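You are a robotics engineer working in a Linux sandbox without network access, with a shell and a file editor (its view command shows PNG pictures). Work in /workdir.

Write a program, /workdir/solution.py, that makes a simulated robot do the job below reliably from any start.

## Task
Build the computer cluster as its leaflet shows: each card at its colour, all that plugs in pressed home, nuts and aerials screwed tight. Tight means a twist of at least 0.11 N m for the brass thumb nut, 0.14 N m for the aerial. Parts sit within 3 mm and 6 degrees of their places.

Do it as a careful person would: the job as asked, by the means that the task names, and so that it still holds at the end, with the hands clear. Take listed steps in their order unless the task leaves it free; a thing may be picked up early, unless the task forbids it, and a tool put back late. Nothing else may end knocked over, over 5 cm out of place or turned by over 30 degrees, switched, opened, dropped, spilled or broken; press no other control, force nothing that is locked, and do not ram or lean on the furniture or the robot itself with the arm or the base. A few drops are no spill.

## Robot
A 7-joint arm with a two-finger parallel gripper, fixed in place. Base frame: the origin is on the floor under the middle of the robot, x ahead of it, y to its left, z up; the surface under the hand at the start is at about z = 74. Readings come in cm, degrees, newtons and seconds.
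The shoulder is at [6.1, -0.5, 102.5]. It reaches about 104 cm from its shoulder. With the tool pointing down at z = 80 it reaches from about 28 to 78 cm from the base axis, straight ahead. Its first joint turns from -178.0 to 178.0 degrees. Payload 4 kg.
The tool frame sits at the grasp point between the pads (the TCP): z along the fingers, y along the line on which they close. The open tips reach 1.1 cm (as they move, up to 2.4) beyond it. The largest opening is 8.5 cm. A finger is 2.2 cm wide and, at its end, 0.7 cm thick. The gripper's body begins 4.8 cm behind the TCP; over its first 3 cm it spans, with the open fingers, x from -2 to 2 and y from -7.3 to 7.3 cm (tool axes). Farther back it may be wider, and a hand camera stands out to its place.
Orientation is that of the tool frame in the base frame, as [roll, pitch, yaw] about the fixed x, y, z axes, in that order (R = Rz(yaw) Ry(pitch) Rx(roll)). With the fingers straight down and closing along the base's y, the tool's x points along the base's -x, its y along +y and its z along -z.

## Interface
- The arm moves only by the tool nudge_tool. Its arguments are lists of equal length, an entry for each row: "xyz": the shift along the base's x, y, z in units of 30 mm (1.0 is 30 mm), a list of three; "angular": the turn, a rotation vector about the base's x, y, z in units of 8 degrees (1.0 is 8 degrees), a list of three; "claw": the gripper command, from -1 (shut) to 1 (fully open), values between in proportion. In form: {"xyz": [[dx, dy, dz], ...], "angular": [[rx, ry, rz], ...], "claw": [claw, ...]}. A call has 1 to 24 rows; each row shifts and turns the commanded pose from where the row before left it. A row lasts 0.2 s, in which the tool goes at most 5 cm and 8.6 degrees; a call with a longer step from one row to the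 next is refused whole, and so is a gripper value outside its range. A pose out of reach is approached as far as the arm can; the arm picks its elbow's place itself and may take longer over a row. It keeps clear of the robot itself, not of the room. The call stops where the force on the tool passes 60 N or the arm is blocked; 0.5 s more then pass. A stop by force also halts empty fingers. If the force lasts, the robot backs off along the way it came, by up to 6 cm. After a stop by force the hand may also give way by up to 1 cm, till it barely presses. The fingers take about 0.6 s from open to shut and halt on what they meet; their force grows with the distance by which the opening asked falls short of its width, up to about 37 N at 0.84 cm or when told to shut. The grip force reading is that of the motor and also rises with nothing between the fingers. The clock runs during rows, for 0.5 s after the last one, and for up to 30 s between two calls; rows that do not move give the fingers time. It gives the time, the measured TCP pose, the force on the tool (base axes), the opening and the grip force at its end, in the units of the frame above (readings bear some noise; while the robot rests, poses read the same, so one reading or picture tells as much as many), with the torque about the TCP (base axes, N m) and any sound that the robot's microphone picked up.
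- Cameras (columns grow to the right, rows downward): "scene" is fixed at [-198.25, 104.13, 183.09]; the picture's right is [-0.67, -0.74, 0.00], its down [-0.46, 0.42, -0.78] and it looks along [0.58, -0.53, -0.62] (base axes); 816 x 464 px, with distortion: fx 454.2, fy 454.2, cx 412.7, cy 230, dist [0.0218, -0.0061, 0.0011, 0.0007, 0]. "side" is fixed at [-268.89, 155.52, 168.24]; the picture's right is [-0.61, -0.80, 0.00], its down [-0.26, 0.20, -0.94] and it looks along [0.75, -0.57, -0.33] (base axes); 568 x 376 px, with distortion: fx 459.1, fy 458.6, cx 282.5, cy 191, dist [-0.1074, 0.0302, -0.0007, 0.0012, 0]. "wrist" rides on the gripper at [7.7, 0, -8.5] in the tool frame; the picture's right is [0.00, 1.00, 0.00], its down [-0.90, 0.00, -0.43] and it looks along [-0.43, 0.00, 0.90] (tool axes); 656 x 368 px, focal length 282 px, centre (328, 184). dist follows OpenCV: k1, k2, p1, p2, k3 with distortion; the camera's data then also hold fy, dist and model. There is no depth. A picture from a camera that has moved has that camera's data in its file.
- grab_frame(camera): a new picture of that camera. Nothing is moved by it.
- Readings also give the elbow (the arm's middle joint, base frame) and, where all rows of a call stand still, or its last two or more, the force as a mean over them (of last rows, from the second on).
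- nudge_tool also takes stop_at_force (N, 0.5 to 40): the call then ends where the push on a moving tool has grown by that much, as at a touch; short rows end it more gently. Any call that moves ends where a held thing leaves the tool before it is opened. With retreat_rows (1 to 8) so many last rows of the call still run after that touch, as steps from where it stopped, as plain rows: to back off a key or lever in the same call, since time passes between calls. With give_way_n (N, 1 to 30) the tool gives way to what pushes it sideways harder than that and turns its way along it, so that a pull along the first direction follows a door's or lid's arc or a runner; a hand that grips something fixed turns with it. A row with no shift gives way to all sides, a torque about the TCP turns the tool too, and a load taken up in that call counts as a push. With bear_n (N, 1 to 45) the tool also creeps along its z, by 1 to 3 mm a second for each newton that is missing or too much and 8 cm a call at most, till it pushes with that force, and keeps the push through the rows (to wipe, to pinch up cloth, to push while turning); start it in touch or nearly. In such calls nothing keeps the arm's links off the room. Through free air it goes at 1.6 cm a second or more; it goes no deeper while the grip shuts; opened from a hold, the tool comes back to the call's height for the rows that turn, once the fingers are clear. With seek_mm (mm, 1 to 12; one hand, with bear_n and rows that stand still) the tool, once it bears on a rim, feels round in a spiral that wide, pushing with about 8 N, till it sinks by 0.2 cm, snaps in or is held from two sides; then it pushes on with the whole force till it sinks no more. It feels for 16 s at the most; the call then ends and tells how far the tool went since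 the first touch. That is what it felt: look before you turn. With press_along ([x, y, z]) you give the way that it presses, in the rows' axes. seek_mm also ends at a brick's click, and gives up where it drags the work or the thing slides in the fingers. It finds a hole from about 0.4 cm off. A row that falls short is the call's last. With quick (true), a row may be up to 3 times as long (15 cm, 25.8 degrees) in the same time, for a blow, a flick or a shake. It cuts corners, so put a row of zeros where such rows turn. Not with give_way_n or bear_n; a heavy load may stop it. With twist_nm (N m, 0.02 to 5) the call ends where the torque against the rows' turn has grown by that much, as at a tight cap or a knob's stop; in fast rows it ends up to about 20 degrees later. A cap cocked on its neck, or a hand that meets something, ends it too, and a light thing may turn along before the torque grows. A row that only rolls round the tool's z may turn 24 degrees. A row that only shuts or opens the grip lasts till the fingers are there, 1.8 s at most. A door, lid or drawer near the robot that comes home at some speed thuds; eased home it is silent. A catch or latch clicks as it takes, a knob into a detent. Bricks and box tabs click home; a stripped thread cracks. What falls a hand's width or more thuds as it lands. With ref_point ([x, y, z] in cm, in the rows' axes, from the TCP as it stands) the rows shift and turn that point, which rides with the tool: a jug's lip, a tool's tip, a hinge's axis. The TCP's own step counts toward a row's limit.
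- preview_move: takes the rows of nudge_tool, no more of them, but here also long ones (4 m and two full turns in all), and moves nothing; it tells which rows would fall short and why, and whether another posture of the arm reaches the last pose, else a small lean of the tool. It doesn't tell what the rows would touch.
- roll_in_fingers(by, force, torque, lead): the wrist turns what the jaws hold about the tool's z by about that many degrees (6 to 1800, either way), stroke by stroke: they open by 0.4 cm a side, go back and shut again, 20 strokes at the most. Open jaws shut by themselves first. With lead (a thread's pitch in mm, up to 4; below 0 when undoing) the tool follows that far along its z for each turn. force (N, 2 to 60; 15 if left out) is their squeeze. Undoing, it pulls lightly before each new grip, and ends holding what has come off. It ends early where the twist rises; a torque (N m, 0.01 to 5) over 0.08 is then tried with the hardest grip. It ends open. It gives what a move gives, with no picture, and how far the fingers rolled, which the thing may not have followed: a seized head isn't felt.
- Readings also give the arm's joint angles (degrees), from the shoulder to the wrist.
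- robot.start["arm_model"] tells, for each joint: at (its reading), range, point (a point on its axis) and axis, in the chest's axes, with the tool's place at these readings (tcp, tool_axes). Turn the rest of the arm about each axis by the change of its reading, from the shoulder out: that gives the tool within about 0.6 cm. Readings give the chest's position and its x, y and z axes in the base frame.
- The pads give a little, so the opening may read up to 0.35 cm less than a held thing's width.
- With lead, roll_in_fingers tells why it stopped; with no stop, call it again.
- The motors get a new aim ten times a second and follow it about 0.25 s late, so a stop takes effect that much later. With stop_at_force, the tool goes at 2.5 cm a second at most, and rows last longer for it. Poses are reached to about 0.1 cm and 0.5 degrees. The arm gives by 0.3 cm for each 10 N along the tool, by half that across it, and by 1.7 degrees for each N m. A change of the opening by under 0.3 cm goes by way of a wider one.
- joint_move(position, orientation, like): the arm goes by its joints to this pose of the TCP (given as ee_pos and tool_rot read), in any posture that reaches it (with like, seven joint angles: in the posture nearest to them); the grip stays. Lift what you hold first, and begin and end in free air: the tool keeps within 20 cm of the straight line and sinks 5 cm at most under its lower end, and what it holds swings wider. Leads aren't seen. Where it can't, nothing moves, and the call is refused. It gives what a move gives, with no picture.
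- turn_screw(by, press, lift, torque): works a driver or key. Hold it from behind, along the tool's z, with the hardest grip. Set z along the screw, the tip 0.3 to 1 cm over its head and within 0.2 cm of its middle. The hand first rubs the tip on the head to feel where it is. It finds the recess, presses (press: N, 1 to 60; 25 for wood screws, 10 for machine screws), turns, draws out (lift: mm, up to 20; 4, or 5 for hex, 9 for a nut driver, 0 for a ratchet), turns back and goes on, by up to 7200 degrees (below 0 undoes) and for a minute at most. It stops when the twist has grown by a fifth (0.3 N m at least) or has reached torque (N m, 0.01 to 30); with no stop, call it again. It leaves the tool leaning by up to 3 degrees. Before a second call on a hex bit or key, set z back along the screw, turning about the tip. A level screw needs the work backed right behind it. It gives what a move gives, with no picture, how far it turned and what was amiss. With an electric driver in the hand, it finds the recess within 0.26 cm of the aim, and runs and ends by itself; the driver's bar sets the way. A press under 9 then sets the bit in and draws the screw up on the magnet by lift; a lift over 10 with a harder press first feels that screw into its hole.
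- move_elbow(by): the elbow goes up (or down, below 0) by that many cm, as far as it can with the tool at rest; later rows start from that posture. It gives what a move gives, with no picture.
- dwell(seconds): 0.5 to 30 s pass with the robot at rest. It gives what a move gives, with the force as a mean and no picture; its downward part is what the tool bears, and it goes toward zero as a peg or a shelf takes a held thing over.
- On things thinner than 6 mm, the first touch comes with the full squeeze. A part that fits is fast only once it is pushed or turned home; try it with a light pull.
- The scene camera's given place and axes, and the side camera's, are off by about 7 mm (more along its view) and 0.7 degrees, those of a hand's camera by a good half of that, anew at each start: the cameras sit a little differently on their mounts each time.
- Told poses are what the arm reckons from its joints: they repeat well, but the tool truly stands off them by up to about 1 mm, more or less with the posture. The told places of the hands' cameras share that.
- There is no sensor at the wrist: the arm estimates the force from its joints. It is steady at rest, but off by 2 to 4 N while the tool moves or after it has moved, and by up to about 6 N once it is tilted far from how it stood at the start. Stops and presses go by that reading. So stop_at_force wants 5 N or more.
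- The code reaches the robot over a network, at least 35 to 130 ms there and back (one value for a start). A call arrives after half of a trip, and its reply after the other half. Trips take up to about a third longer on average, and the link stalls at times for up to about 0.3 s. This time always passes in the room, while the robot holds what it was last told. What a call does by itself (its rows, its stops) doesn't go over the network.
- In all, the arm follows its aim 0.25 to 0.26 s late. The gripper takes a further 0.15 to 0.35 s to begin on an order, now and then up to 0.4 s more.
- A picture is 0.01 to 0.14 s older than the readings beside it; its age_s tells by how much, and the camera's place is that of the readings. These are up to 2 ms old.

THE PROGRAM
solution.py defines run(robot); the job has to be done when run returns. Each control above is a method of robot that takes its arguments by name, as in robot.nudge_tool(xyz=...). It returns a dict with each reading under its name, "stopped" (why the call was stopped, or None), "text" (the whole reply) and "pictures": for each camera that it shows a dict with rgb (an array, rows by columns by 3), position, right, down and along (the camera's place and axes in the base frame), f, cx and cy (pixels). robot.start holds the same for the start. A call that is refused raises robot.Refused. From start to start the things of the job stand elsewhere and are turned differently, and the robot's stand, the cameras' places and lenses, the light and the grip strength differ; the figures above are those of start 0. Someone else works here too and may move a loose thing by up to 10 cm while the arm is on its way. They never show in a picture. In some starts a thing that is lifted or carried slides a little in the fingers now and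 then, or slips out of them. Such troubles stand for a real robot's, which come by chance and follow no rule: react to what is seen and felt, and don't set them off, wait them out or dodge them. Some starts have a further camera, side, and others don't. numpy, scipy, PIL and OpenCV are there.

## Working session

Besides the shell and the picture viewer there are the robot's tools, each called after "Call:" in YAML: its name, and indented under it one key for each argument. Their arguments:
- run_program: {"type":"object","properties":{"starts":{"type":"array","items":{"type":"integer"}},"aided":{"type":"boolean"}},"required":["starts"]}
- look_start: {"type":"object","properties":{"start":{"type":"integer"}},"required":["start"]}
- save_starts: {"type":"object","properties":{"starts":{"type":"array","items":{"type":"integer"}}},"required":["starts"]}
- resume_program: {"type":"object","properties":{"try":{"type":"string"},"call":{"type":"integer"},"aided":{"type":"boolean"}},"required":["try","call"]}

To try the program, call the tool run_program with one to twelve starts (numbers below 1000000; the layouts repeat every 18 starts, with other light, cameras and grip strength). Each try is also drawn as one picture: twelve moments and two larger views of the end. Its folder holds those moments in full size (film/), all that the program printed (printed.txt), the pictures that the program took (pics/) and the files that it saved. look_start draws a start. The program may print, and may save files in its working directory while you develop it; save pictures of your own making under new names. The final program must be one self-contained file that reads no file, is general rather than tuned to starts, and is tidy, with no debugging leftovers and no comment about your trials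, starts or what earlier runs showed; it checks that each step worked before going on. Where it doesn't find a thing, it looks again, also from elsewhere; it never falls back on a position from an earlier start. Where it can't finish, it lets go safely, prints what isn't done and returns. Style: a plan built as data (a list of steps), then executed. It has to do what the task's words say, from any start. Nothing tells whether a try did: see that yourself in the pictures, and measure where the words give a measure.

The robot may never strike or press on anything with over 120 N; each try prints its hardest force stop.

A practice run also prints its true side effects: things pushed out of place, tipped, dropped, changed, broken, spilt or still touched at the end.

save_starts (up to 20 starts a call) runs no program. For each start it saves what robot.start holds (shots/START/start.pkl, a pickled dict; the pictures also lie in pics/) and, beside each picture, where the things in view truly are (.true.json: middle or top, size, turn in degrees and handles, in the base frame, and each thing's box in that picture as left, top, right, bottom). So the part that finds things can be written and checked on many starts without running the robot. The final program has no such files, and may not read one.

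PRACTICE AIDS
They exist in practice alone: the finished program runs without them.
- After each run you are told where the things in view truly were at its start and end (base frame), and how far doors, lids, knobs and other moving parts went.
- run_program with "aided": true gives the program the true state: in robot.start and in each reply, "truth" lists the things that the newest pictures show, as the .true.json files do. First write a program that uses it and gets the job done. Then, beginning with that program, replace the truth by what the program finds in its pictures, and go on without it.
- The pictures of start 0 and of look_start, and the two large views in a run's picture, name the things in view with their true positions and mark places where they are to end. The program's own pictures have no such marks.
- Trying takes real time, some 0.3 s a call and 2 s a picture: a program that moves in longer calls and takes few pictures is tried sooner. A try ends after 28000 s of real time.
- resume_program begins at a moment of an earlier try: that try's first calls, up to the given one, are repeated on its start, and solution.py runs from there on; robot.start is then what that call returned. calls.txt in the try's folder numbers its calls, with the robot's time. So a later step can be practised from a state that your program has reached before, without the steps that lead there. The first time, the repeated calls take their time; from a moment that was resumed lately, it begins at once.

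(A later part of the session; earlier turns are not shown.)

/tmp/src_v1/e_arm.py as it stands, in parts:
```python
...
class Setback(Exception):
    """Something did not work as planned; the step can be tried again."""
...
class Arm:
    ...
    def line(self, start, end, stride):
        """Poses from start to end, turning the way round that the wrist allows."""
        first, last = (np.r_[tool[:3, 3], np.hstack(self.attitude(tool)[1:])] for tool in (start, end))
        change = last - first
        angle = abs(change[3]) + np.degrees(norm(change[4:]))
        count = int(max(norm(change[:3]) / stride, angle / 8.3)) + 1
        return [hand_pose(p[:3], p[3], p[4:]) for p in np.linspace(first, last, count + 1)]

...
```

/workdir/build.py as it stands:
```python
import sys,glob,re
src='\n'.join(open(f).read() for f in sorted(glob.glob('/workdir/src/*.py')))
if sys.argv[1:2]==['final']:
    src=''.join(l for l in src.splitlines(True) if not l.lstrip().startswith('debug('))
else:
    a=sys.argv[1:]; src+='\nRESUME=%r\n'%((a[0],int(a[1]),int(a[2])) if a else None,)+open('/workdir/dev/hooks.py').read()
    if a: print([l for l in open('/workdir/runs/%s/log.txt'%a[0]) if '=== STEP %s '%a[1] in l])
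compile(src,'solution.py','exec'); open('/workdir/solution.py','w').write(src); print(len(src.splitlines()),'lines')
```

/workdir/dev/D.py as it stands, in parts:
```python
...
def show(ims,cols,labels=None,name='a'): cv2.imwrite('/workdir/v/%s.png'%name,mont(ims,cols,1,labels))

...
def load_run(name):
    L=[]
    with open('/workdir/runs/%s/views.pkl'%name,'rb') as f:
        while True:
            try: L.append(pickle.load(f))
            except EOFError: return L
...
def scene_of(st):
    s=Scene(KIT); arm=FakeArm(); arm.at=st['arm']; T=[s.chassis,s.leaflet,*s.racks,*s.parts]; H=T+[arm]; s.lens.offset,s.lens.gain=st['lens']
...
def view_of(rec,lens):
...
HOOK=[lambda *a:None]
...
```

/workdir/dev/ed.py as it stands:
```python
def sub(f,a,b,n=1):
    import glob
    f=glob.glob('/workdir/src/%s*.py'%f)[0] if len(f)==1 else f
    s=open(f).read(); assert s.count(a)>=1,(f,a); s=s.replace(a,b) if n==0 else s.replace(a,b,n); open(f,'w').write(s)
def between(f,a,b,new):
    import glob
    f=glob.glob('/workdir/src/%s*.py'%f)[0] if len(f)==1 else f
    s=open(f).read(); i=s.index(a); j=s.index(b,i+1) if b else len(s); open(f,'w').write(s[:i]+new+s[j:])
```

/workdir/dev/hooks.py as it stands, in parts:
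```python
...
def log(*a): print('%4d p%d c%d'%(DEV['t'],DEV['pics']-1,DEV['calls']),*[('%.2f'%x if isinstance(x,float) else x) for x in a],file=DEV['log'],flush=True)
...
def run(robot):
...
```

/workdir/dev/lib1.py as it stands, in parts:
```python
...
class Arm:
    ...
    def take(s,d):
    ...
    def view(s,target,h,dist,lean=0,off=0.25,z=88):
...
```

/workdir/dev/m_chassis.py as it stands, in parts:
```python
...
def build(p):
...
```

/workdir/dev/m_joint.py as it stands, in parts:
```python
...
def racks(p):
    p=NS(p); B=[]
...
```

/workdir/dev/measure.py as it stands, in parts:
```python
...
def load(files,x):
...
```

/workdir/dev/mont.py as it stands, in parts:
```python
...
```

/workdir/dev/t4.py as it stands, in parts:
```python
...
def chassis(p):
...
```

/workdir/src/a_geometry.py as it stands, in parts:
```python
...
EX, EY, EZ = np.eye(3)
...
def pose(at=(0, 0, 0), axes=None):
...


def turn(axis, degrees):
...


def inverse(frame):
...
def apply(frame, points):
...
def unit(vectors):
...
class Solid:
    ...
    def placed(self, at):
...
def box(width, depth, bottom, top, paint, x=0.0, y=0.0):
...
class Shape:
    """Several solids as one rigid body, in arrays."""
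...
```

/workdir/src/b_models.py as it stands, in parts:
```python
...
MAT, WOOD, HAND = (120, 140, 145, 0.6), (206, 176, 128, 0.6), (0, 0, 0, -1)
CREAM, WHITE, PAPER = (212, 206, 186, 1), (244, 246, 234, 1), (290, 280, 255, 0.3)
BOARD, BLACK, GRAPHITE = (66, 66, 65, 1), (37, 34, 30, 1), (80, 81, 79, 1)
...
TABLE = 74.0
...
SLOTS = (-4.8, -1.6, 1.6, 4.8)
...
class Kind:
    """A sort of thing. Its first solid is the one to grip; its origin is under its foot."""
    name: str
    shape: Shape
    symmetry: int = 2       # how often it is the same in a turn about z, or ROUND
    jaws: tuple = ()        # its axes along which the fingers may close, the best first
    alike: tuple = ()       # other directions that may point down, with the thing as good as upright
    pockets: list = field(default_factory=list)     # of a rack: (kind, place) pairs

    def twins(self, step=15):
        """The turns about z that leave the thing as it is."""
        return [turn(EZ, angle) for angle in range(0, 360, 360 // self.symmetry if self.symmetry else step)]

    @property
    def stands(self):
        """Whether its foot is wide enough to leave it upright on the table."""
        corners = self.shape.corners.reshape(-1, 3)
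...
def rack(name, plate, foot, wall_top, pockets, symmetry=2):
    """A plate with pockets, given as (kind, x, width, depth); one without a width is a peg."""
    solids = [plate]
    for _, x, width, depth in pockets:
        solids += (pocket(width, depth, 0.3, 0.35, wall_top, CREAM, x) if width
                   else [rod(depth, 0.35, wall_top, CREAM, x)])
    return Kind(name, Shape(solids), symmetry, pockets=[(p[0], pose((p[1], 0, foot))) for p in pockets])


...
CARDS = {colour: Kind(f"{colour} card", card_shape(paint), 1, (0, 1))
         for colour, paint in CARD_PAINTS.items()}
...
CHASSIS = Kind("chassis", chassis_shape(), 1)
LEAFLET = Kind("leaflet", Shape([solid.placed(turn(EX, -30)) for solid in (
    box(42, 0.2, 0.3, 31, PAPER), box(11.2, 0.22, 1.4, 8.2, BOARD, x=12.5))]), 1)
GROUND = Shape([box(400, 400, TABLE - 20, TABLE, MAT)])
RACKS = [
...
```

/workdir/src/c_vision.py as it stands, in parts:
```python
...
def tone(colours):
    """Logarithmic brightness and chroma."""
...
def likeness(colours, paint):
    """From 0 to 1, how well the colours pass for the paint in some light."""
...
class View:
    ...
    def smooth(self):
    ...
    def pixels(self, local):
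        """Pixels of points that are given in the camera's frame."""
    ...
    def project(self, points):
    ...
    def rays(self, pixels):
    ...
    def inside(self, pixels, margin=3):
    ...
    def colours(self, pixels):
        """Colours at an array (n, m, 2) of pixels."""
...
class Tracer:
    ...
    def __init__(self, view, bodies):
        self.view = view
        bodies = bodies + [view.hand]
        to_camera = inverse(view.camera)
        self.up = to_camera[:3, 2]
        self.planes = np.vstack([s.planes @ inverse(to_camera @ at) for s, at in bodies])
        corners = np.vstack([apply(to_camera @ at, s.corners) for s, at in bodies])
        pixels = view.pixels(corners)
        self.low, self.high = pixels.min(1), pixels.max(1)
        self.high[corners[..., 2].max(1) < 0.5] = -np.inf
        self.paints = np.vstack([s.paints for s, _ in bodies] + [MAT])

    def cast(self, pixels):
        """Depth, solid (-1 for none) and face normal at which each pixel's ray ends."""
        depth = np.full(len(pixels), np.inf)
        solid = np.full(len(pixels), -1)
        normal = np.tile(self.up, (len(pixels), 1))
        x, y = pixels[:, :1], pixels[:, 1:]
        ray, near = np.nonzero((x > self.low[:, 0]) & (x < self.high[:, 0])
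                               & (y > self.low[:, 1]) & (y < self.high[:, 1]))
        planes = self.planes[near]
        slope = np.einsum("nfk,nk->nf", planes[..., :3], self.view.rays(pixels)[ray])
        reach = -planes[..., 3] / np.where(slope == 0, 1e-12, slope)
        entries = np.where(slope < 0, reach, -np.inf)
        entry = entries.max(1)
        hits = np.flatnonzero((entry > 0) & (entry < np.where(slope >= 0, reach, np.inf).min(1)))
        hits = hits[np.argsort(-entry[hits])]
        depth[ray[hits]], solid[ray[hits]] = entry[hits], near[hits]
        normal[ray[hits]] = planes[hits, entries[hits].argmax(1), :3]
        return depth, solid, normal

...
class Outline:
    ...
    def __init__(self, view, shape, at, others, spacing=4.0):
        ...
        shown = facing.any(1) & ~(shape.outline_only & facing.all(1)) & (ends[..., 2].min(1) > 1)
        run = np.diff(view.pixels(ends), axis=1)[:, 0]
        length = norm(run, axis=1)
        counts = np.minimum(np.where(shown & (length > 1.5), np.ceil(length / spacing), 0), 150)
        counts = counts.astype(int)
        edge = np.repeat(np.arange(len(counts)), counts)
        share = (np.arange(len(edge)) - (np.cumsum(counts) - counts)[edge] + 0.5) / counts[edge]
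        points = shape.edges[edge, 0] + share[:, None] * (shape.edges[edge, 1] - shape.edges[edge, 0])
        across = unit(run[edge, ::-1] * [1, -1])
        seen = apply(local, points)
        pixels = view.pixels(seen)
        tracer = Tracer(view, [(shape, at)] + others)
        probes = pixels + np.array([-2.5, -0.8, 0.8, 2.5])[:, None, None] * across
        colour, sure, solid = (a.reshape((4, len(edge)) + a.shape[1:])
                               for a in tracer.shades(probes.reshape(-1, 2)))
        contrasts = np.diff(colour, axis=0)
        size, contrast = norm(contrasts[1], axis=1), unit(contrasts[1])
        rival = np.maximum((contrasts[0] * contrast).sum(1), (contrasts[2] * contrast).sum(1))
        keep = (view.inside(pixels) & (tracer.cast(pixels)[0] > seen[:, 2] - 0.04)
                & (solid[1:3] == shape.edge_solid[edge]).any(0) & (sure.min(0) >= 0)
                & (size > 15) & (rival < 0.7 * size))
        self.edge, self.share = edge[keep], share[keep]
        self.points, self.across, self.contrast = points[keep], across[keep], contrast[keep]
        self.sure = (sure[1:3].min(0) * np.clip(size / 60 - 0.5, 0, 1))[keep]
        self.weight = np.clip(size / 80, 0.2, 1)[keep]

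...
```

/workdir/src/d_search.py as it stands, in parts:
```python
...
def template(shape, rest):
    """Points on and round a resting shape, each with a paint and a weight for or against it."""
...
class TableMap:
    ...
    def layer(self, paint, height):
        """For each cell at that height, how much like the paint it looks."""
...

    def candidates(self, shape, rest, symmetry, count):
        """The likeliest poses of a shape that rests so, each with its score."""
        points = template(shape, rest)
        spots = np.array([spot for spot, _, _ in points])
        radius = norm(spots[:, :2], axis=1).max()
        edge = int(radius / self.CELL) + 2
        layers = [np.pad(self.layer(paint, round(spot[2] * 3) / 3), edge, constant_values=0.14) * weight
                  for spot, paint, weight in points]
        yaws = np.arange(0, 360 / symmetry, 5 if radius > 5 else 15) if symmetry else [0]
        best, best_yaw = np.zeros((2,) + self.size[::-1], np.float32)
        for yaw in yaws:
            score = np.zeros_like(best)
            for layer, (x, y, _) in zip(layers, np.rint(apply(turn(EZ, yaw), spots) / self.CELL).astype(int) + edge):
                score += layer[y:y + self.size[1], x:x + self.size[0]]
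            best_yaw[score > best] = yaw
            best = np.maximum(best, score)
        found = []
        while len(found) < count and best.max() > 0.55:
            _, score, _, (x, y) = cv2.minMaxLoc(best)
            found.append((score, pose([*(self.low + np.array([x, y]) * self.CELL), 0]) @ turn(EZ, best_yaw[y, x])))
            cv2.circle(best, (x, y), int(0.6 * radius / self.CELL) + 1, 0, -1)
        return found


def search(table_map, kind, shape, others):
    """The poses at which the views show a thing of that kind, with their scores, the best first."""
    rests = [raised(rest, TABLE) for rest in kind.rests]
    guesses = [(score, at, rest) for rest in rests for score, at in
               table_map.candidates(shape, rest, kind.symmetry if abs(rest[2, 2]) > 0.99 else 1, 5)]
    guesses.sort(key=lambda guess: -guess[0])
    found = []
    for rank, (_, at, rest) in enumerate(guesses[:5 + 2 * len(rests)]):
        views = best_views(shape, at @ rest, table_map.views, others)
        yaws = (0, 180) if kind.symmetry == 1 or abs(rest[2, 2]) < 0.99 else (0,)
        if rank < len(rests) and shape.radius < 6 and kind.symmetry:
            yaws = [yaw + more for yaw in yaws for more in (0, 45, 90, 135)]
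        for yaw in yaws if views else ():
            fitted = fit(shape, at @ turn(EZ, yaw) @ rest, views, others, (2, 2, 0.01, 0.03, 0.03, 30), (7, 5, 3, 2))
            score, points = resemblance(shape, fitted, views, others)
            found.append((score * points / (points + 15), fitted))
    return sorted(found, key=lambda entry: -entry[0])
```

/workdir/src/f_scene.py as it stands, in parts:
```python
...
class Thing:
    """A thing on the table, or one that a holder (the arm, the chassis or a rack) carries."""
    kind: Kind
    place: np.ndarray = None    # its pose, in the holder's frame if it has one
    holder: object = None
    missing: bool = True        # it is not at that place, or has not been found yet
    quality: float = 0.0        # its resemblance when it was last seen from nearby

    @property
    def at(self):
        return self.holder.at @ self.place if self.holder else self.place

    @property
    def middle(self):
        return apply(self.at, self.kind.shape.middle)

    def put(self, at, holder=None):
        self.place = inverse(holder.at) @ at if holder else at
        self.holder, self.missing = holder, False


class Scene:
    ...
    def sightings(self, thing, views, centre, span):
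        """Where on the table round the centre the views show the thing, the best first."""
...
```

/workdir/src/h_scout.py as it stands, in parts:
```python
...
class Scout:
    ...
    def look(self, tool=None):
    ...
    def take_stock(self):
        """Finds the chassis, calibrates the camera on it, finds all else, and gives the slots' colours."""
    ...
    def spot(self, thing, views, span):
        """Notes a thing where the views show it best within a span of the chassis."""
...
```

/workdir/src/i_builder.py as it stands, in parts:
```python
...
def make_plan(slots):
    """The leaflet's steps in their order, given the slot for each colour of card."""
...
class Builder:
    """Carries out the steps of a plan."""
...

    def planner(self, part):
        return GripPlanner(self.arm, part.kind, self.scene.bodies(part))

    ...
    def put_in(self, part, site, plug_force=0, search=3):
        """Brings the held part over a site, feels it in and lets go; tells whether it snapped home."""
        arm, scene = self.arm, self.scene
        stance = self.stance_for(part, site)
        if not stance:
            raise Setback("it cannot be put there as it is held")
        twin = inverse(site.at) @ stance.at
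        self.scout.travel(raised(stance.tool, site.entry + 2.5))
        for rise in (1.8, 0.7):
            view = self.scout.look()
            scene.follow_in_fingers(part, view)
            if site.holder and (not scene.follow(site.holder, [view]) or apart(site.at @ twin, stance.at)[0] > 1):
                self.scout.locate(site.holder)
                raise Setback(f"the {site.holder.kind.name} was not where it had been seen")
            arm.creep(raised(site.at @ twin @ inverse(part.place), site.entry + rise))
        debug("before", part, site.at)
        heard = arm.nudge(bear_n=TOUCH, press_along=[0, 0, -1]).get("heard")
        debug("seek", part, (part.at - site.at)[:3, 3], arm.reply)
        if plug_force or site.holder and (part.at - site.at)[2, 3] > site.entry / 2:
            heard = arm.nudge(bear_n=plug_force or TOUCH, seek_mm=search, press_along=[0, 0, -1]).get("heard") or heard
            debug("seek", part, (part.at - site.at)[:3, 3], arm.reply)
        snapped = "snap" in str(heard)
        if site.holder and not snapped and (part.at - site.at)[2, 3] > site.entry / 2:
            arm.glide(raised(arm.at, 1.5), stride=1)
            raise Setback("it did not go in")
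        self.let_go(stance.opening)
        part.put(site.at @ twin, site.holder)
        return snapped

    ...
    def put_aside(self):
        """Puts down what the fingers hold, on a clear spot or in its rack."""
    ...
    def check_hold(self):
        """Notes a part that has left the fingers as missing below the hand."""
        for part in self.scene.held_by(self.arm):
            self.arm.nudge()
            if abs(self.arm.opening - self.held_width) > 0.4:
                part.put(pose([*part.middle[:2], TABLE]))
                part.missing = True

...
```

```bash
cd /workdir && cat > dev/pics.py <<'EOF'
from D import *
# usage: pics.py cols run:pic ...
ims=[];lab=[];C={}
for a in sys.argv[2:]:
    r,ps=a.split(':'); r=r.replace('_','_start'); L=C.setdefault(r,None) or load_run(r)
    for p in ps.split(','):
        ims.append(np.ascontiguousarray(cv2.imdecode(L[int(p)]['p']['rgb'],1)[::-1,::-1,::-1])); lab.append(a.split(':')[0]+':'+p)
c=int(sys.argv[1]); k=min(1,2.1/c)
show([cv2.resize(i,None,fx=k,fy=k,interpolation=cv2.INTER_AREA) for i in ims],c,lab)
EOF
cd dev; rm -f ../v/a.png; python pics.py 3 014_18:21,23,25 014_25:27,28,29; cd ..; grep -h -E "  !|held" runs/014_*/log.txt | cut -c1-130 | awk '{$1="";print}' | head -90; sed -n '/STEP 2/,$p' runs/014_start22/log.txt | cut -c1-170 | head -30
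```

```text
 p16 c39 ! nudge_tool None stopped in row 1: the held thing left the tool; the commanded pose is now the measured one [57.46
 p16 c39 SETBACK power module stopped in row 1: the held thing left the tool; the commanded pose is now the measured one
 p23 c62 held power module 0.40 d [-0.72 -0.02 1.52] [-0.2 2.8 -0.4] 0.31
 p24 c64 held power module 0.46 d [0.01 0. 0.05] [ 0.1 -4. -0.1] 0.43
 p29 c91 held power module 0.57 d [-0.07 -0.05 0.19] [-0.4 -0.7 -1. ] 0.47
 p30 c93 held power module 0.64 d [-0.08 -0.06 0.18] [-0.3 -0.9 -1. ] 0.58
 p30 c96 seek power module [0.12 0.05 1.04] it sank and bears again, or is held from t None [-0.28, 0.1, -0.46] F [-0.4, -1.0,
 p17 c44 held power module 0.59 d [-0.04 -0.01 0.06] [-0. 0.2 -0.2] 0.59
 p18 c46 held power module 0.63 d [ 0.04 -0.05 0.01] [-0.5 0.6 0. ] 0.61
 p18 c49 seek power module [ 0.01 -0.05 0.1 ] it sank and bears again, or is held from t snap [0.04, -0.03, -0.55] F [1.1, -1
 p23 c68 held radio module 0.65 d [-0.16 -0.03 0.09] [-0.7 0.9 0.3] 0.62
 p24 c70 held radio module 0.60 d [-0.06 -0.03 0.02] [-0.6 0.3 0.2] 0.59
 p24 c73 seek radio module [-0.01 -0.02 0.09] it sank and bears again, or is held from t snap [-0.04, 0.0, -0.52] F [0.6, -0.
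 p27 c89 held dust filter 0.72 d [-0. -0.05 0.13] [-0.4 0.5 -1. ] 0.68
 p28 c91 held dust filter 0.71 d [-0.01 -0.09 0.04] [-0.6 0.1 -0.3] 0.70
 p28 c94 seek dust filter [ 0.05 -0.1 0.05] it sank and bears again, or is held from t None [0.0, -0.02, -1.43] F [0.7, -2.8
 p17 c45 held power module 0.59 d [0.07 0.01 0.01] [0.1 0.2 0.3] 0.59
 p18 c48 held power module 0.57 d [ 0.09 -0.02 -0.06] [-0.4 -0.7 -0. ] 0.52
 p18 c51 seek power module [-0.03 -0.01 0.05] it sank and bears again, or is held from t snap [-0.09, -0.06, -0.61] F [-1.8,
 p23 c74 held radio module 0.59 d [-0.02 -0.08 0.07] [-1.3 0.4 -0.5] 0.58
 p24 c76 held radio module 0.47 d [-0.04 -0.06 0.07] [-1. 1.2 -0.4] 0.47
 p24 c79 seek radio module [-0.06 -0.1 0.09] it sank and bears again, or is held from t snap [-0.05, 0.06, -0.59] F [-1.3, 0
 p27 c98 held dust filter 0.65 d [-0.01 0.02 -0.09] [-0.1 -0.4 0.2] 0.60
 p28 c101 held dust filter 0.63 d [-0.07 -0.06 -0.06] [ 1. -0.6 0.2] 0.63
 p17 c43 held power module 0.57 d [ 0.77 -0.05 -0.11] [-0.8 5. -0.5] 0.27
 p18 c45 held power module 0.54 d [-0.07 -0.02 0.01] [-0.4 -0.7 0.6] 0.53
 p18 c48 seek power module [-0.16 0.21 0.26] it sank and bears again, or is held from t snap [-0.1, 0.15, -0.5] F [-0.1, -1.
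 p23 c66 held radio module 0.62 d [ 0.18 -0.06 -0.02] [-1. 0.6 0.1] 0.56
 p24 c69 held radio module 0.64 d [ 0.24 -0.07 -0.1 ] [-0.8 -0.2 -0.2] 0.55
 p24 c72 seek radio module [ 0.21 -0.05 -0.01] it sank and bears again, or is held from t snap [0.17, -0.11, -0.73] F [0.0, 0.
 p27 c86 held dust filter 0.69 d [-0. -0.02 0.09] [-1.1 -0.3 -0.4] 0.61
 p28 c89 held dust filter 0.69 d [ 0.05 -0.01 -0.02] [-0.5 0.3 -0.3] 0.69
 p17 c43 held power module 0.53 d [ 0.11 -0.03 -0.14] [-0.4 -0.2 -0.3] 0.52
 p18 c45 held power module 0.59 d [ 0.06 -0.04 0.34] [-0.5 2.1 -0.4] 0.53
 p18 c48 seek power module [0.12 0.01 0.2 ] it sank and bears again, or is held from t snap [-0.01, -0.06, -0.53] F [0.1, 0.6,
 p23 c66 held radio module 0.68 d [0.1 0.06 0.06] [0.6 0.7 0.4] 0.68
 p24 c68 held radio module 0.67 d [ 0.16 0.05 -0.06] [0.7 0.8 0.1] 0.65
 p24 c71 seek radio module [-0.07 0.16 0.07] it sank and bears again, or is held from t snap [-0.06, 0.09, -0.58] F [1.8, 0.
 p27 c85 held dust filter 0.68 d [-0.06 -0.02 0.2 ] [ 0.5 0. -0.6] 0.62
 p28 c88 held dust filter 0.68 d [-0.04 0.02 0.25] [-0.2 0.2 0.4] 0.60
 p33 c115 held dust filter 0.59 d [ 0.8 -0.05 -0.84] [ 1.2 3.6 -0.6] 0.39
 p36 c122 held dust filter 0.65 d [-0.32 0.01 0.23] [-0.2 -1.6 0.1] 0.61
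 p37 c124 held dust filter 0.55 d [-0.33 0.05 0.35] [-0.5 -1. 1. ] 0.49
 p17 c44 held power module 0.46 d [ 0.16 -0.03 0.16] [-0.2 2.9 -0.3] 0.36
 p18 c47 held power module 0.44 d [ 0.19 -0.05 -0.06] [-0.7 4. 0.2] 0.39
 p18 c50 seek power module [-0.22 0.01 0.12] it sank and bears again, or is held from t snap [-0.13, -0.23, -0.62] F [0.4, -
 p23 c69 held radio module 0.59 d [-0.27 0.04 0.24] [ 0.4 -1.1 0.5] 0.52
 p24 c72 held radio module 0.53 d [-0.1 0.02 0.12] [ 0.3 -0.9 0.3] 0.51
 p24 c75 seek radio module [-0.13 0.11 0.23] it sank and bears again, or is held from t snap [-0.24, -0.15, -0.6] F [1.9, 1.
 p27 c92 held dust filter 0.64 d [-0.02 0.05 0.1 ] [ 1. -0.1 0.5] 0.59
 p28 c94 held dust filter 0.67 d [ 0.04 -0. 0.02] [ 1. -0.1 0.3] 0.67
 p17 c43 held power module 0.59 d [0.02 0.05 0.03] [0.6 0.8 0.5] 0.58
 p18 c46 held power module 0.62 d [ 0.02 0.06 -0.02] [0.6 0.8 0.2] 0.61
 p18 c49 seek power module [-0.1 -0.02 0.08] it sank and bears again, or is held from t snap [-0.02, 0.02, -0.55] F [-0.6, 0
 p23 c68 held radio module 0.75 d [ 0.06 -0.05 -0.12] [-1. 0.7 0.1] 0.74
 p24 c71 held radio module 0.71 d [ 0.05 -0.06 -0.02] [-0.9 1.1 -0.1] 0.71
 p24 c74 seek radio module [-0.09 -0.06 0.04] it sank and bears again, or is held from t snap [0.02, 0.0, -0.55] F [-0.1, -1.
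 p26 c87 ! nudge_tool thud None [35.62, 53.22, 94.71] [-2.1, -0.4, -2.2] 0.00
 p27 c88 held dust filter 0.50 d [ 3.63 0.04 -0.27] [ 0.3 23.8 0.8] 0.33
 p27 c89 ! nudge_tool None stopped in row 1: the held thing left the tool; the commanded pose is now the measured one [35.68
 p27 c89 SETBACK dust filter stopped in row 1: the held thing left the tool; the commanded pose is now the measured one
 p17 c44 held power module 0.61 d [-0.18 0.01 0.12] [ 0.5 -0.4 -0.4] 0.60
 p18 c46 held power module 0.51 d [-0.16 -0.01 0.26] [-0.1 -1. 0.1] 0.61
 p18 c49 seek power module [-0.04 0.06 -0. ] it sank and bears again, or is held from t snap [-0.01, -0.02, -0.53] F [-1.3,
 p23 c67 held radio module 0.58 d [-0.13 0. 0.03] [-0. -0.2 0.6] 0.55
 p24 c69 held radio module 0.61 d [ 0.02 -0.01 -0.11] [-0.1 0.4 0.1] 0.61
 p24 c72 seek radio module [-0.05 0.03 0.02] it sank and bears again, or is held from t snap [0.01, 0.02, -0.54] F [-1.8, -1
 p27 c86 held dust filter 0.74 d [-0.01 0.03 0.08] [0.2 0.3 0. ] 0.73
 p28 c88 held dust filter 0.73 d [-0.01 0.01 0.11] [ 0.6 0.5 -0.4] 0.68
 p19 c53 held power module 0.60 d [-0.01 0.05 0.19] [1. 0.1 0.7] 0.51
 p20 c56 held power module 0.65 d [0. 0.06 0.42] [ 1. 1. -0.2] 0.38
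 p20 c59 seek power module [-0.08 -0.02 0.01] it sank and bears again, or is held from t snap [-0.04, 0.06, -0.59] F [2.1, -0
 p25 c77 held radio module 0.65 d [-0.09 0.07 0.05] [ 0.8 -0.9 0.5] 0.65
 p26 c79 held radio module 0.68 d [-0.04 0.08 -0.03] [ 1.1 -1. 0.5] 0.67
 p26 c82 seek radio module [-0.1 -0.07 0.05] it sank and bears again, or is held from t snap [-0.15, -0.17, -0.56] F [0.6, 0
 p29 c96 held dust filter 0.74 d [-0.04 -0.01 0.15] [-0.1 0.7 0. ] 0.72
 p30 c98 held dust filter 0.72 d [-0.02 0.01 0.14] [-0.4 0.6 0.2] 0.71
 p35 c126 held dust filter 0.56 d [ 0.45 0.04 -0.49] [-1.1 -0.1 0.9] 0.48
 p38 c133 held dust filter 0.78 d [ 0.21 -0.01 -0.29] [-0.2 -1.2 0.2] 0.58
 p39 c136 held dust filter 0.75 d [-0.01 -0. 0.04] [-0.4 0.3 0.5] 0.75
 p17 c44 held power module 0.59 d [ 0.13 -0.02 0.45] [-0.4 1.3 0.3] 0.45
 p18 c47 held power module 0.59 d [ 0.15 -0.02 0.42] [-0.7 1.5 0. ] 0.44
 p18 c50 seek power module [ 0.15 -0.14 0.17] it sank and bears again, or is held from t snap [0.2, -0.11, -0.74] F [-1.9, 0.
 p23 c68 held radio module 0.65 d [-0.01 -0.02 0.04] [-0.4 -0.8 0.3] 0.65
 p24 c71 held radio module 0.67 d [ 0.03 -0.02 -0.02] [-0.1 -1.2 -0.1] 0.66
 p24 c74 seek radio module [0.03 0.01 0.05] it sank and bears again, or is held from t snap [-0.02, -0.04, -0.57] F [-0.7, 0.7
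 p27 c92 held dust filter 0.71 d [-0.19 0.06 0.27] [ 0.8 -0.8 0.7] 0.57
 p28 c95 held dust filter 0.71 d [-0.07 0.06 0.23] [ 0.9 -0.5 0.8] 0.59
 p28 c99 seek dust filter [ 0.11 -0.06 0.11] it sank and bears again, or is held from t None [-0.03, -0.16, -1.45] F [-1.4, 0
 247 p25 c76 === STEP 2 dust filter real 776
 247 p25 c76 plan dust filter cost 0.77 w0.8 grip [0.   0.04 5.4 ] lean7 roll31 open2.6 c0.10 | lean7 roll-8 open2.6 c0.14 True
 253 p26 c78 follow drive 0.46 d [-0.03  0.01 -0.  ] [ 0.   0.1 -0.5] 
 253 p26 c78 follow dust filter 0.47 d [0.03 0.02 0.  ] [ 0.   0.7 -0.1] 
 261 p26 c81 gripped dust filter 0.80 0.79
 268 p27 c85 held dust filter 0.68 d [-0.06 -0.02  0.2 ] [ 0.5  0.  -0.6]  0.62
 268 p27 c85 follow chassis 0.66 d [-0.   -0.03 -0.  ] [ 0.  0. -0.] 
 276 p28 c88 held dust filter 0.68 d [-0.04  0.02  0.25] [-0.2  0.2  0.4]  0.60
 276 p28 c88 follow chassis 0.65 d [ 0.03 -0.01 -0.  ] [-0.  0.  0.] 
 279 p28 c89 before dust filter [0.05 0.07 2.2 ] 
 280 p28 c90 seek dust filter [0.03 0.07 1.91]  None None F [-0.1, 0.5, -1.7] w 0.79 j7 -1.60 
 299 p28 c91 seek dust filter [0.11 0.08 0.07]  None [0.0, -0.04, -0.01] F [-4.8, 1.2, 7.3] w 0.79 j7 -2.70 
 306 p29 c96 follow chassis 0.63 d [-0.    0.01 -0.  ] [-0.  0. -0.] 
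 306 p29 c96 confirm dust filter 0.62 d [ 0.    0.   -0.04] [ 0.  -0.  -0.1] 
 313 p29 c100 pressed dust filter 1.65 None [0.3, 0.8, -0.6]
 314 p29 c101 SETBACK dust filter it does not sit at its height
 320 p31 c105 inspect dust filter 0.33 at [38.6  42.9  77.98] [0.05 0.03 1.  ] d [ 0.09 -0.13  0.49] [0.8 2.9 1.5]  [0.32 0.31 0.18 0.33]
 320 p31 c105 plan dust filter cost 0.64 w0.8 grip [ 0.  -0.   5.4] lean3 roll-5 open2.6 c0.11 | lean0 roll-7 open2.6 c0.05 True
 328 p32 c107 follow dust filter 0.28 d [ 0.14 -0.36  0.  ] [0.  0.  4.9] 
 337 p32 c111 gripped dust filter 0.80 0.94
 342 p33 c115 held dust filter 0.59 d [ 0.8  -0.05 -0.84] [ 1.2  3.6 -0.6]  0.39
 342 p33 c115 follow chassis 0.09 d [-0.04  0.36 -0.  ] [0.  0.  0.4] 
 350 p35 c119 inspect chassis 0.29 at [48.55 34.61 79.49] [0. 0. 1.] d [ 0.11  0.26 -0.  ] [ 0.  -0.  -1.6]  [0.24 0.15 0.29 0.26]
 350 p35 c119 SETBACK dust filter the chassis was not where it had been seen
 369 p36 c122 held dust filter 0.65 d [-0.32  0.01  0.23] [-0.2 -1.6  0.1]  0.61
 369 p36 c122 follow chassis 0.30 d [ 0.05 -0.04 -0.  ] [-0.  -0.  -0.1] 
 374 p37 c124 held dust filter 0.55 d [-0.33  0.05  0.35] [-0.5 -1.   1. ]  0.49
 374 p37 c124 follow chassis 0.23 d [ 0.03 -0.01 -0.  ] [-0. -0.  0.] 
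 383 p39 c129 inspect chassis 0.31 at [48.57 34.59 79.48] [0. 0. 1.] d [ 8.72 -8.13 -0.01] [-0.  -0.   0.1]  [0.31 0.28 0.2  0.18]
 383 p39 c129 SETBACK dust filter the chassis was not where it had been seen
```

View /workdir/v/a.png

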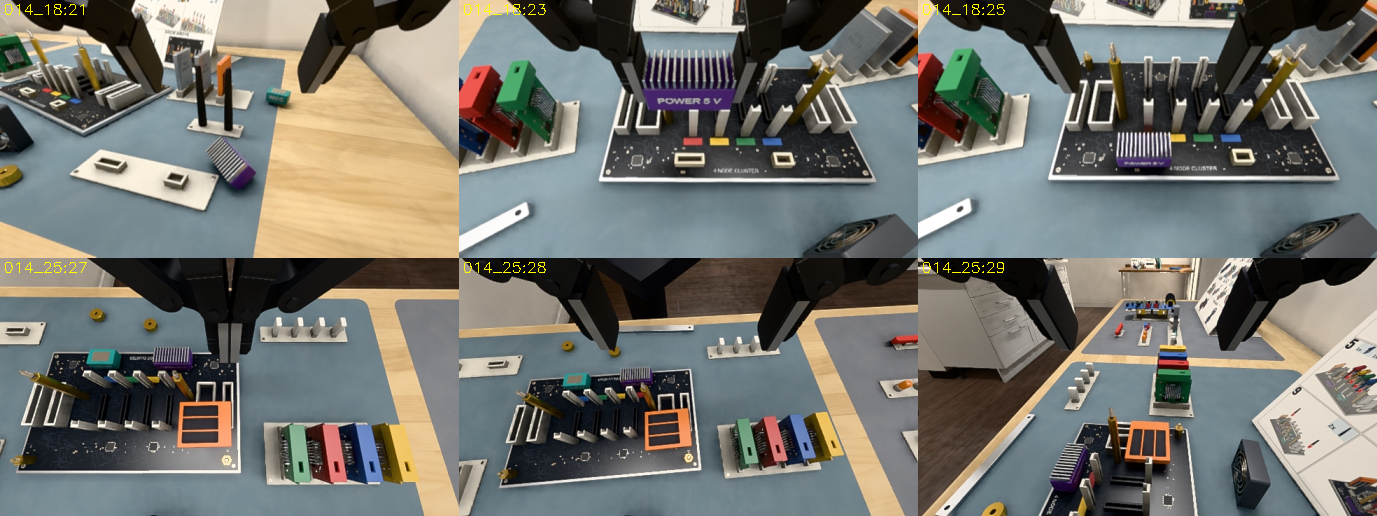

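```bash
cd /workdir/dev && python - <<'EOF'
from ed import *
between('d','        layers = [np.pad(','        yaws = np.arange','''        keys = [(paint, round(spot[2] * 3) / 3, weight) for spot, paint, weight in points]
        layers = {key: np.pad(self.layer(*key[:2]), edge, constant_values=0.14) * key[2] for key in set(keys)}
''')
sub('d','for layer, (x, y, _) in zip(layers, np.rint','for key, (x, y, _) in zip(keys, np.rint')
sub('d','score += layer[y:','score += layers[key][y:')
EOF
cat > u4.py <<'EOF'
from D import *
ims=[];lab=[]
for n in (18,19,20,21,22,23,25,27,28,29):
    L=load_run('014_start%d'%n)[:14]; s=scene_of(pickle.load(open('/workdir/runs/014_start%d/state0.pkl'%n,'rb'))); Vs=[view_of(r,s.lens) for r in L]
    v=Vs[1]; im=v.rgb[...,::-1].copy()
    if not s.leaflet.missing:
        for a,b in v.project(apply(s.leaflet.at,LEAFLET.shape.edges)): cv2.line(im,tuple(np.int32(a).tolist()),tuple(np.int32(b).tolist()),(0,0,255),1)
    ims.append(cv2.resize(im,None,fx=.5,fy=.5,interpolation=cv2.INTER_AREA)[::-1,::-1].copy()); lab.append(str(n))
show(ims,4,lab)
EOF
rm -f ../v/a.png; python u4.py; grep -h "spot leaflet" ../runs/014_*/log.txt | cut -c1-70
```

```text
  51 p13 c28 spot leaflet 0.66 at [62.3  63.51 87.57] [0. 0. 1.] d [0.
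  51 p13 c30 spot leaflet 0.19 at [74.36 51.63 87.55] [0. 0. 1.] d [0.
  55 p13 c30 spot leaflet 0.10 at [77.23 45.82 87.55] [0. 0. 1.] d [0.
  55 p13 c30 spot leaflet 0.62 at [58.49 71.31 87.58] [0. 0. 1.] d [0.
  51 p13 c30 spot leaflet 0.48 at [62.84 55.83 87.55] [ 0. -0.  1.] d 
  56 p13 c31 spot leaflet 0.21 at [82.33 67.6  87.55] [0. 0. 1.] d [0.
  54 p13 c30 spot leaflet 0.13 at [63.81 71.34 87.55] [0. 0. 1.] d [0.
  56 p13 c30 spot leaflet 0.21 at [45.45 67.55 87.55] [-0.  0.  1.] d 
  54 p13 c29 spot leaflet 0.70 at [61.97 63.14 87.59] [0. 0. 1.] d [0.
  56 p13 c30 spot leaflet 0.18 at [35.42 61.74 87.55] [0. 0. 1.] d [0.
```

View /workdir/v/a.png

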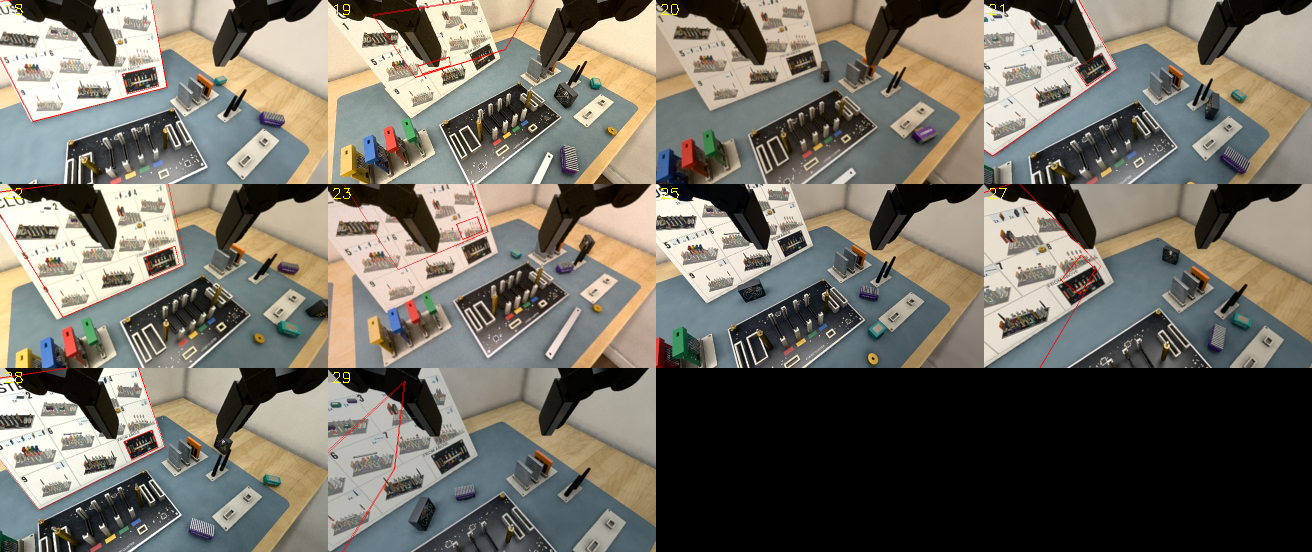

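```bash
cd /workdir/dev && python - <<'EOF'
from ed import *
sub('b','''    pockets: list = field(default_factory=list)     # of a rack: (kind, place) pairs
''','''    pockets: tuple = ()     # of a rack: (kind, place) pairs
    marks: tuple = ()       # (point, paint, weight) by which to spot it, if not by its shape
''')
sub('b','pockets=[(p[0], pose((p[1], 0, foot))) for p in pockets])','pockets=tuple((p[0], pose((p[1], 0, foot))) for p in pockets))')
between('b','LEAFLET = Kind(','GROUND =','''RECLINED = turn(EX, -30)
LEAFLET = Kind("leaflet", Shape([box(42, 0.2, 0.3, 31, PAPER).placed(RECLINED),
                                 box(11.2, 0.22, 1.4, 8.2, BOARD, x=12.5).placed(RECLINED)]), 1,
               marks=(*((apply(RECLINED, (x, 0, 1.2)), PAPER, 0.1) for x in range(-18, 6, 4)),
                      *(((x, -1, 0), PAPER, -0.06) for x in range(-18, 19, 4)),
                      *((apply(RECLINED, (side * x, 0, z)), PAPER, weight)
                        for x, weight in ((20, 0.06), (22, -0.06)) for side in (-1, 1) for z in (1.2, 3, 7)),
                      *((apply(RECLINED, (x, 0, z)), PAPER, -0.05) for x in (8, 12, 17) for z in (3, 7))))
''')
sub('d','''    def candidates(self, shape, rest, symmetry, count):
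        """The likeliest poses of a shape that rests so, each with its score."""
        points = template(shape, rest)
''','''    def candidates(self, points, symmetry, count):
        """The likeliest poses of a template, each with its score."""
''')
between('d','    guesses = [(score, at, rest)','    guesses.sort','''    marks = [(spot + TABLE * EZ, paint, weight) for spot, paint, weight in kind.marks]
    guesses = [(score, at, rest) for rest in rests for score, at in table_map.candidates(
        marks or template(shape, rest), kind.symmetry if abs(rest[2, 2]) > 0.99 else 1, 5)]
''')
sub('/workdir/dev/u4.py',"    v=Vs[1];","""    for t in [s.leaflet,*s.racks,*s.parts]: t.missing=True
    F=s.sightings(s.leaflet,Vs,s.chassis.middle,36); print(n,[(round(float(a),2),b[:2,3].round(1)) for a,b in F[:3]]); F and s.leaflet.put(F[0][1])
    v=Vs[1];""")
EOF
python u4.py; python u3.py | head -14
```

```text
18 [(0.66, array([55.6, 59.5])), (0.17, array([55.5, 59.9]))]
19 []
20 [(0.6, array([64.5, 57.9])), (0.21, array([64.7, 57.7]))]
21 [(0.61, array([55.1, 64.2])), (0.23, array([55.4, 64.2]))]
22 [(0.67, array([56.1, 51.6])), (0.24, array([55.7, 52.5]))]
23 [(0.62, array([61.2, 54. ])), (0.15, array([60.9, 54.4]))]
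25 [(0.69, array([64.2, 59.7])), (0.23, array([64.3, 59.7]))]
27 [(0.73, array([42.2, 64. ])), (0.27, array([55., 55.])), (0.25, array([42.4, 64.2]))]
28 [(0.7, array([56.7, 57.4])), (0.3, array([56.7, 57.9]))]
29 [(0.62, array([48.1, 59.1])), (0.18, array([48.6, 58.7]))]
153.1875
card rack 0.48 [38.5 60.  74. ]
drive rack 0.62 [77.2 24.  74. ]
stick rack 0.61 [24.4 46.4 74. ]
aerial rack 0.62 [72.8 13.5 74. ]
module rack 0.7 [62.   8.8 74. ]
power module 0.51 [44.2 20.5 74. ]
radio module 0.55 [73.1  5.8 74. ]
fan 0.57 [63.7 18.2 74. ]
locking bar 0.69 [37.8 28.1 74. ]
thumb nut 0.64 [31.7 54.7 74. ]
thumb nut 0.56 [54.3  7.1 74. ]
363.95703125 39.297962618
Wed Dec 23 17:07:36 2026    /tmp/p
```

```bash
cd /workdir/dev && cat > u5.py <<'EOF'
from D import *
for n in (18,19,20,21,22,23,25,27,28,29):
    L=load_run('014_start%d'%n)[:14]; s=scene_of(pickle.load(open('/workdir/runs/014_start%d/state0.pkl'%n,'rb'))); Vs=[view_of(r,s.lens) for r in L]
    v=Vs[1]; reg=v.smooth[250:360,480:620].reshape(-1,3); reg=reg[reg.sum(1)>np.percentile(reg.sum(1),50)]; c=np.median(reg,0)
    r=s.racks[4]; cr=np.median([v.colours(v.project(apply(r.at,[(0,0,.35)]))[None])[0,0] for v in Vs if v.inside(v.project(apply(r.at,[(0,0,.35)])))[0]],0)
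    print(n,s.lens.gain.round(2),'paper',c.round(),(c/s.lens.gain).round(),likeness(c,np.array(PAPER[:3])).round(2),tone(c)[1].round(2),'cream',cr.round(),likeness(cr,np.array(CREAM[:3])).round(2),tone(cr)[1].round(2))
print(tone(np.array(PAPER[:3])),tone(np.array(CREAM[:3])))
EOF
python u5.py; cat > u6.py <<'EOF'
from D import *
import resource,tracemalloc
L=load_run('014_start19')[:14]
class R:
    start=pickle.load(open('/workdir/shots/1/start.pkl','rb'))
b=Builder(R(),make_plan(dict(zip(CARDS,SLOTS)))); it=iter(L)
b.scout.look=lambda tool=None: view_of(next(it),b.scene.lens)
def h(*a):
    if a[0] in('spot','lens'): print(a[0],np.array(tracemalloc.get_traced_memory())//2**20,resource.getrusage(0).ru_maxrss//1024); tracemalloc.reset_peak()
HOOK[0]=h; tracemalloc.start(); b.scout.take_stock()
EOF
python u6.py
```

```text
18 [0.88 0.89 0.87] paper [223. 225. 215.] [255. 254. 246.] 0.74 [ 0.01  0.02 -0.03] cream [210. 204. 184.] 1.0 [ 0.05  0.02 -0.07]
19 [0.85 0.89 0.95] paper [214. 218. 206.] [253. 244. 218.] 0.74 [ 0.01  0.02 -0.03] cream [214. 210. 191.] 1.0 [ 0.04  0.02 -0.07]
20 [1.06 1.16 1.23] paper [218. 219. 208.] [205. 189. 169.] 0.81 [ 0.01  0.02 -0.03] cream [222. 218. 198.] 1.0 [ 0.04  0.02 -0.07]
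21 [1.02 1.01 0.98] paper [244. 236. 220.] [240. 235. 225.] 1.0 [ 0.04  0.01 -0.05] cream [205. 198. 178.] 1.0 [ 0.06  0.02 -0.08]
22 [1.08 1.09 1.14] paper [275. 278. 273.] [255. 255. 239.] 0.53 [-0.    0.01 -0.01] cream [230. 222. 201.] 1.0 [ 0.05  0.02 -0.07]
23 [0.91 1.01 1.01] paper [213. 215. 205.] [234. 214. 203.] 0.73 [ 0.01  0.02 -0.03] cream [221. 217. 197.] 1.0 [ 0.04  0.03 -0.07]
25 [1.19 1.19 1.16] paper [300. 288. 264.] [252. 242. 228.] 1.0 [ 0.05  0.01 -0.07] cream [236. 225. 200.] 0.99 [ 0.07  0.02 -0.09]
27 [1.32 1.31 1.28] paper [300. 286. 263.] [228. 219. 205.] 0.99 [ 0.06  0.01 -0.07] cream [233. 221. 196.] 0.98 [ 0.07  0.02 -0.09]
28 [1.22 1.19 1.15] paper [309. 300. 278.] [252. 253. 242.] 1.0 [ 0.04  0.01 -0.06] cream [229. 220. 196.] 1.0 [ 0.06  0.02 -0.08]
29 [1.26 1.23 1.17] paper [240. 232. 215.] [190. 189. 184.] 1.0 [ 0.04  0.01 -0.06] cream [219. 210. 186.] 1.0 [ 0.06  0.02 -0.09]
(np.float64(5.668569866251744), array([ 0.052,  0.018, -0.07 ])) (np.float64(5.375472702554309), array([ 0.049,  0.023, -0.072]))
lens [ 58 117] 227
spot [ 64 197] 302
spot [ 65 133] 302
spot [ 65 107] 302
spot [65 99] 302
spot [65 92] 302
spot [ 65 109] 302
spot [ 66 113] 302
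spot [66 93] 302
spot [ 66 100] 302
spot [ 66 101] 302
spot [ 66 101] 302
```

```bash
cd /workdir/dev && python - <<'EOF'
from ed import *
sub('b','(290, 280, 255, 0.3)','(260, 257, 243, 0.3)')
sub('b','PAPER, 0.1) for','PAPER, 0.14) for')
sub('c',"self.planes = np.vstack([s.planes @ inverse(to_camera @ at) for s, at in bodies])","self.planes = np.vstack([s.planes @ inverse(to_camera @ at) for s, at in bodies]).T.astype(np.float32)")
between('c','        x, y = pixels[:, :1], pixels[:, 1:]','        return depth, solid, normal','''        near = np.flatnonzero(((self.low < pixels.max(0, initial=-np.inf))
                               & (self.high > pixels.min(0, initial=np.inf))).all(1))
        (x, y), (left, top), (right, bottom) = pixels.T, self.low[near].T[..., None], self.high[near].T[..., None]
        which, ray = np.nonzero((x > left) & (x < right) & (y > top) & (y < bottom))
        planes = self.planes.take(near[which], axis=2)
        across, down, _ = np.float32(self.view.rays(pixels)[ray].T)
        slope = planes[0] * across + planes[1] * down + planes[2] + 1e-12
        reach = -planes[3] / slope
        entries = np.where(slope < 0, reach, -np.inf)
        entry = entries.max(0)
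        hits = np.flatnonzero((entry > 0) & (entry < np.where(slope > 0, reach, np.inf).min(0)))
        hits = hits[np.argsort(-entry[hits])]
        depth[ray[hits]], solid[ray[hits]] = entry[hits], near[which[hits]]
        normal[ray[hits]] = planes[:3, entries[:, hits].argmax(0), hits].T
''')
sub('c','''        across = unit(run[edge, ::-1] * [1, -1])
''','''        inside = view.inside(view.pixels(apply(local, points)))
        edge, points = edge[inside], points[inside]
        across = unit(run[edge, ::-1] * [1, -1])
''')
sub('c','keep = (view.inside(pixels) & (tracer.cast','keep = ((tracer.cast')
sub('c','        self.edge, self.share = edge[keep], share[keep]\n','')
EOF
python u3.py | cut -c1-130 | grep -v "^$" | head -42
```

```text
152.8984375
leaflet 0.57 [66.9 52.3 74. ]
card rack 0.48 [38.5 60.  74. ]
drive rack 0.62 [77.2 24.  74. ]
stick rack 0.62 [24.4 46.4 74. ]
aerial rack 0.62 [72.8 13.5 74. ]
module rack 0.7 [62.   8.8 74. ]
power module 0.51 [44.2 20.5 74. ]
radio module 0.55 [73.1  5.8 74. ]
fan 0.57 [63.7 18.2 74. ]
locking bar 0.69 [37.8 28.1 74. ]
thumb nut 0.64 [31.7 54.7 74. ]
thumb nut 0.56 [54.3  7.1 74. ]
324.5078125 26.256925531
Wed Dec 23 17:12:41 2026    /tmp/p
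         7414331 function calls (7412829 primitive calls) in 25.825 seconds
   Ordered by: cumulative time
   List reduced from 383 to 22 due to restriction <22>
   ncalls  tottime  percall  cumtime  percall filename:lineno(function)
        1    0.000    0.000   25.825   25.825 {built-in method builtins.exec}
        1    0.000    0.000   25.825   25.825 <string>:1(<module>)
        1    0.001    0.001   25.825   25.825 /workdir/src/h_scout.py:98(take_stock)
       13    0.001    0.000   20.759    1.597 /workdir/src/f_scene.py:102(sightings)
       13    0.011    0.001   20.454    1.573 /workdir/src/d_search.py:116(search)
       12    0.002    0.000   17.908    1.492 /workdir/src/h_scout.py:139(spot)
      288    0.328    0.001   15.687    0.054 /workdir/src/c_vision.py:206(fit)
        1    0.000    0.000   14.551   14.551 /workdir/src/h_scout.py:131(spot_parts)
     5754    0.883    0.000   14.345    0.002 /workdir/src/c_vision.py:139(__init__)
    13610    4.170    0.000    8.176    0.001 /workdir/src/c_vision.py:109(cast)
     5754    0.168    0.000    6.044    0.001 /workdir/src/c_vision.py:130(shades)
     7865    0.779    0.000    5.430    0.001 /workdir/src/c_vision.py:97(__init__)
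      286    0.092    0.000    5.019    0.018 /workdir/src/c_vision.py:238(resemblance)
       27    1.439    0.053    3.561    0.132 /workdir/src/d_search.py:93(candidates)
   229208    3.491    0.000    3.491    0.000 {method 'reduce' of 'numpy.ufunc' objects}
        1    0.001    0.001    3.319    3.319 /workdir/src/f_scene.py:151(fill_racks)
       29    0.001    0.000    3.132    0.108 /workdir/src/f_scene.py:109(refit)
     5753    0.313    0.000    2.792    0.000 /workdir/src/c_vision.py:184(match)
     5750    0.542    0.000    2.328    0.000 /workdir/src/c_vision.py:171(strength)
      207    0.410    0.002    2.095    0.010 /workdir/src/d_search.py:70(layer)
        2    0.000    0.000    1.531    0.766 /workdir/src/f_scene.py:78(calibrate)
    70959    0.036    0.000    1.425    0.000 {method 'max' of 'numpy.ndarray' objects}
```

```bash
cd /workdir/dev && python - <<'EOF'
from ed import *
sub('i','''            view = self.scout.look()
            scene.follow_in''','''            view = self.scout.look()
            if not self.holds:
                raise Setback("it has left the fingers")
            scene.follow_in''')
sub('i','            if abs(self.arm.opening - self.held_width) > 0.4:','            if not self.holds:')
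sub('i','''    def planner(self''','''    @property
    def holds(self):
        return abs(self.arm.opening - self.held_width) < 0.4

    def planner(self''')
open('/workdir/dev/hooks.py','a').write('''
if os.environ.get('SKIP') or SKIP:
    ATTEMPTS=SKIP; _co=Builder.carry_out
    def co(self,step):
        try: _co(self,step)
        except Setback as e: print('SKIPPED',e); log('SKIPPED',e); self.put_aside()
    Builder.carry_out=co
''')
sub('/workdir/build.py',"src+='\\nLAST=%s'%os.environ.get('LAST',99)","src+=''.join('\\n%s=%s'%(k,os.environ.get(k,v)) for k,v in (('LAST',99),('SKIP',0),('DROP',0)))")
EOF
cd ..; SKIP=3 python build.py
```

```text
1758 lines
```

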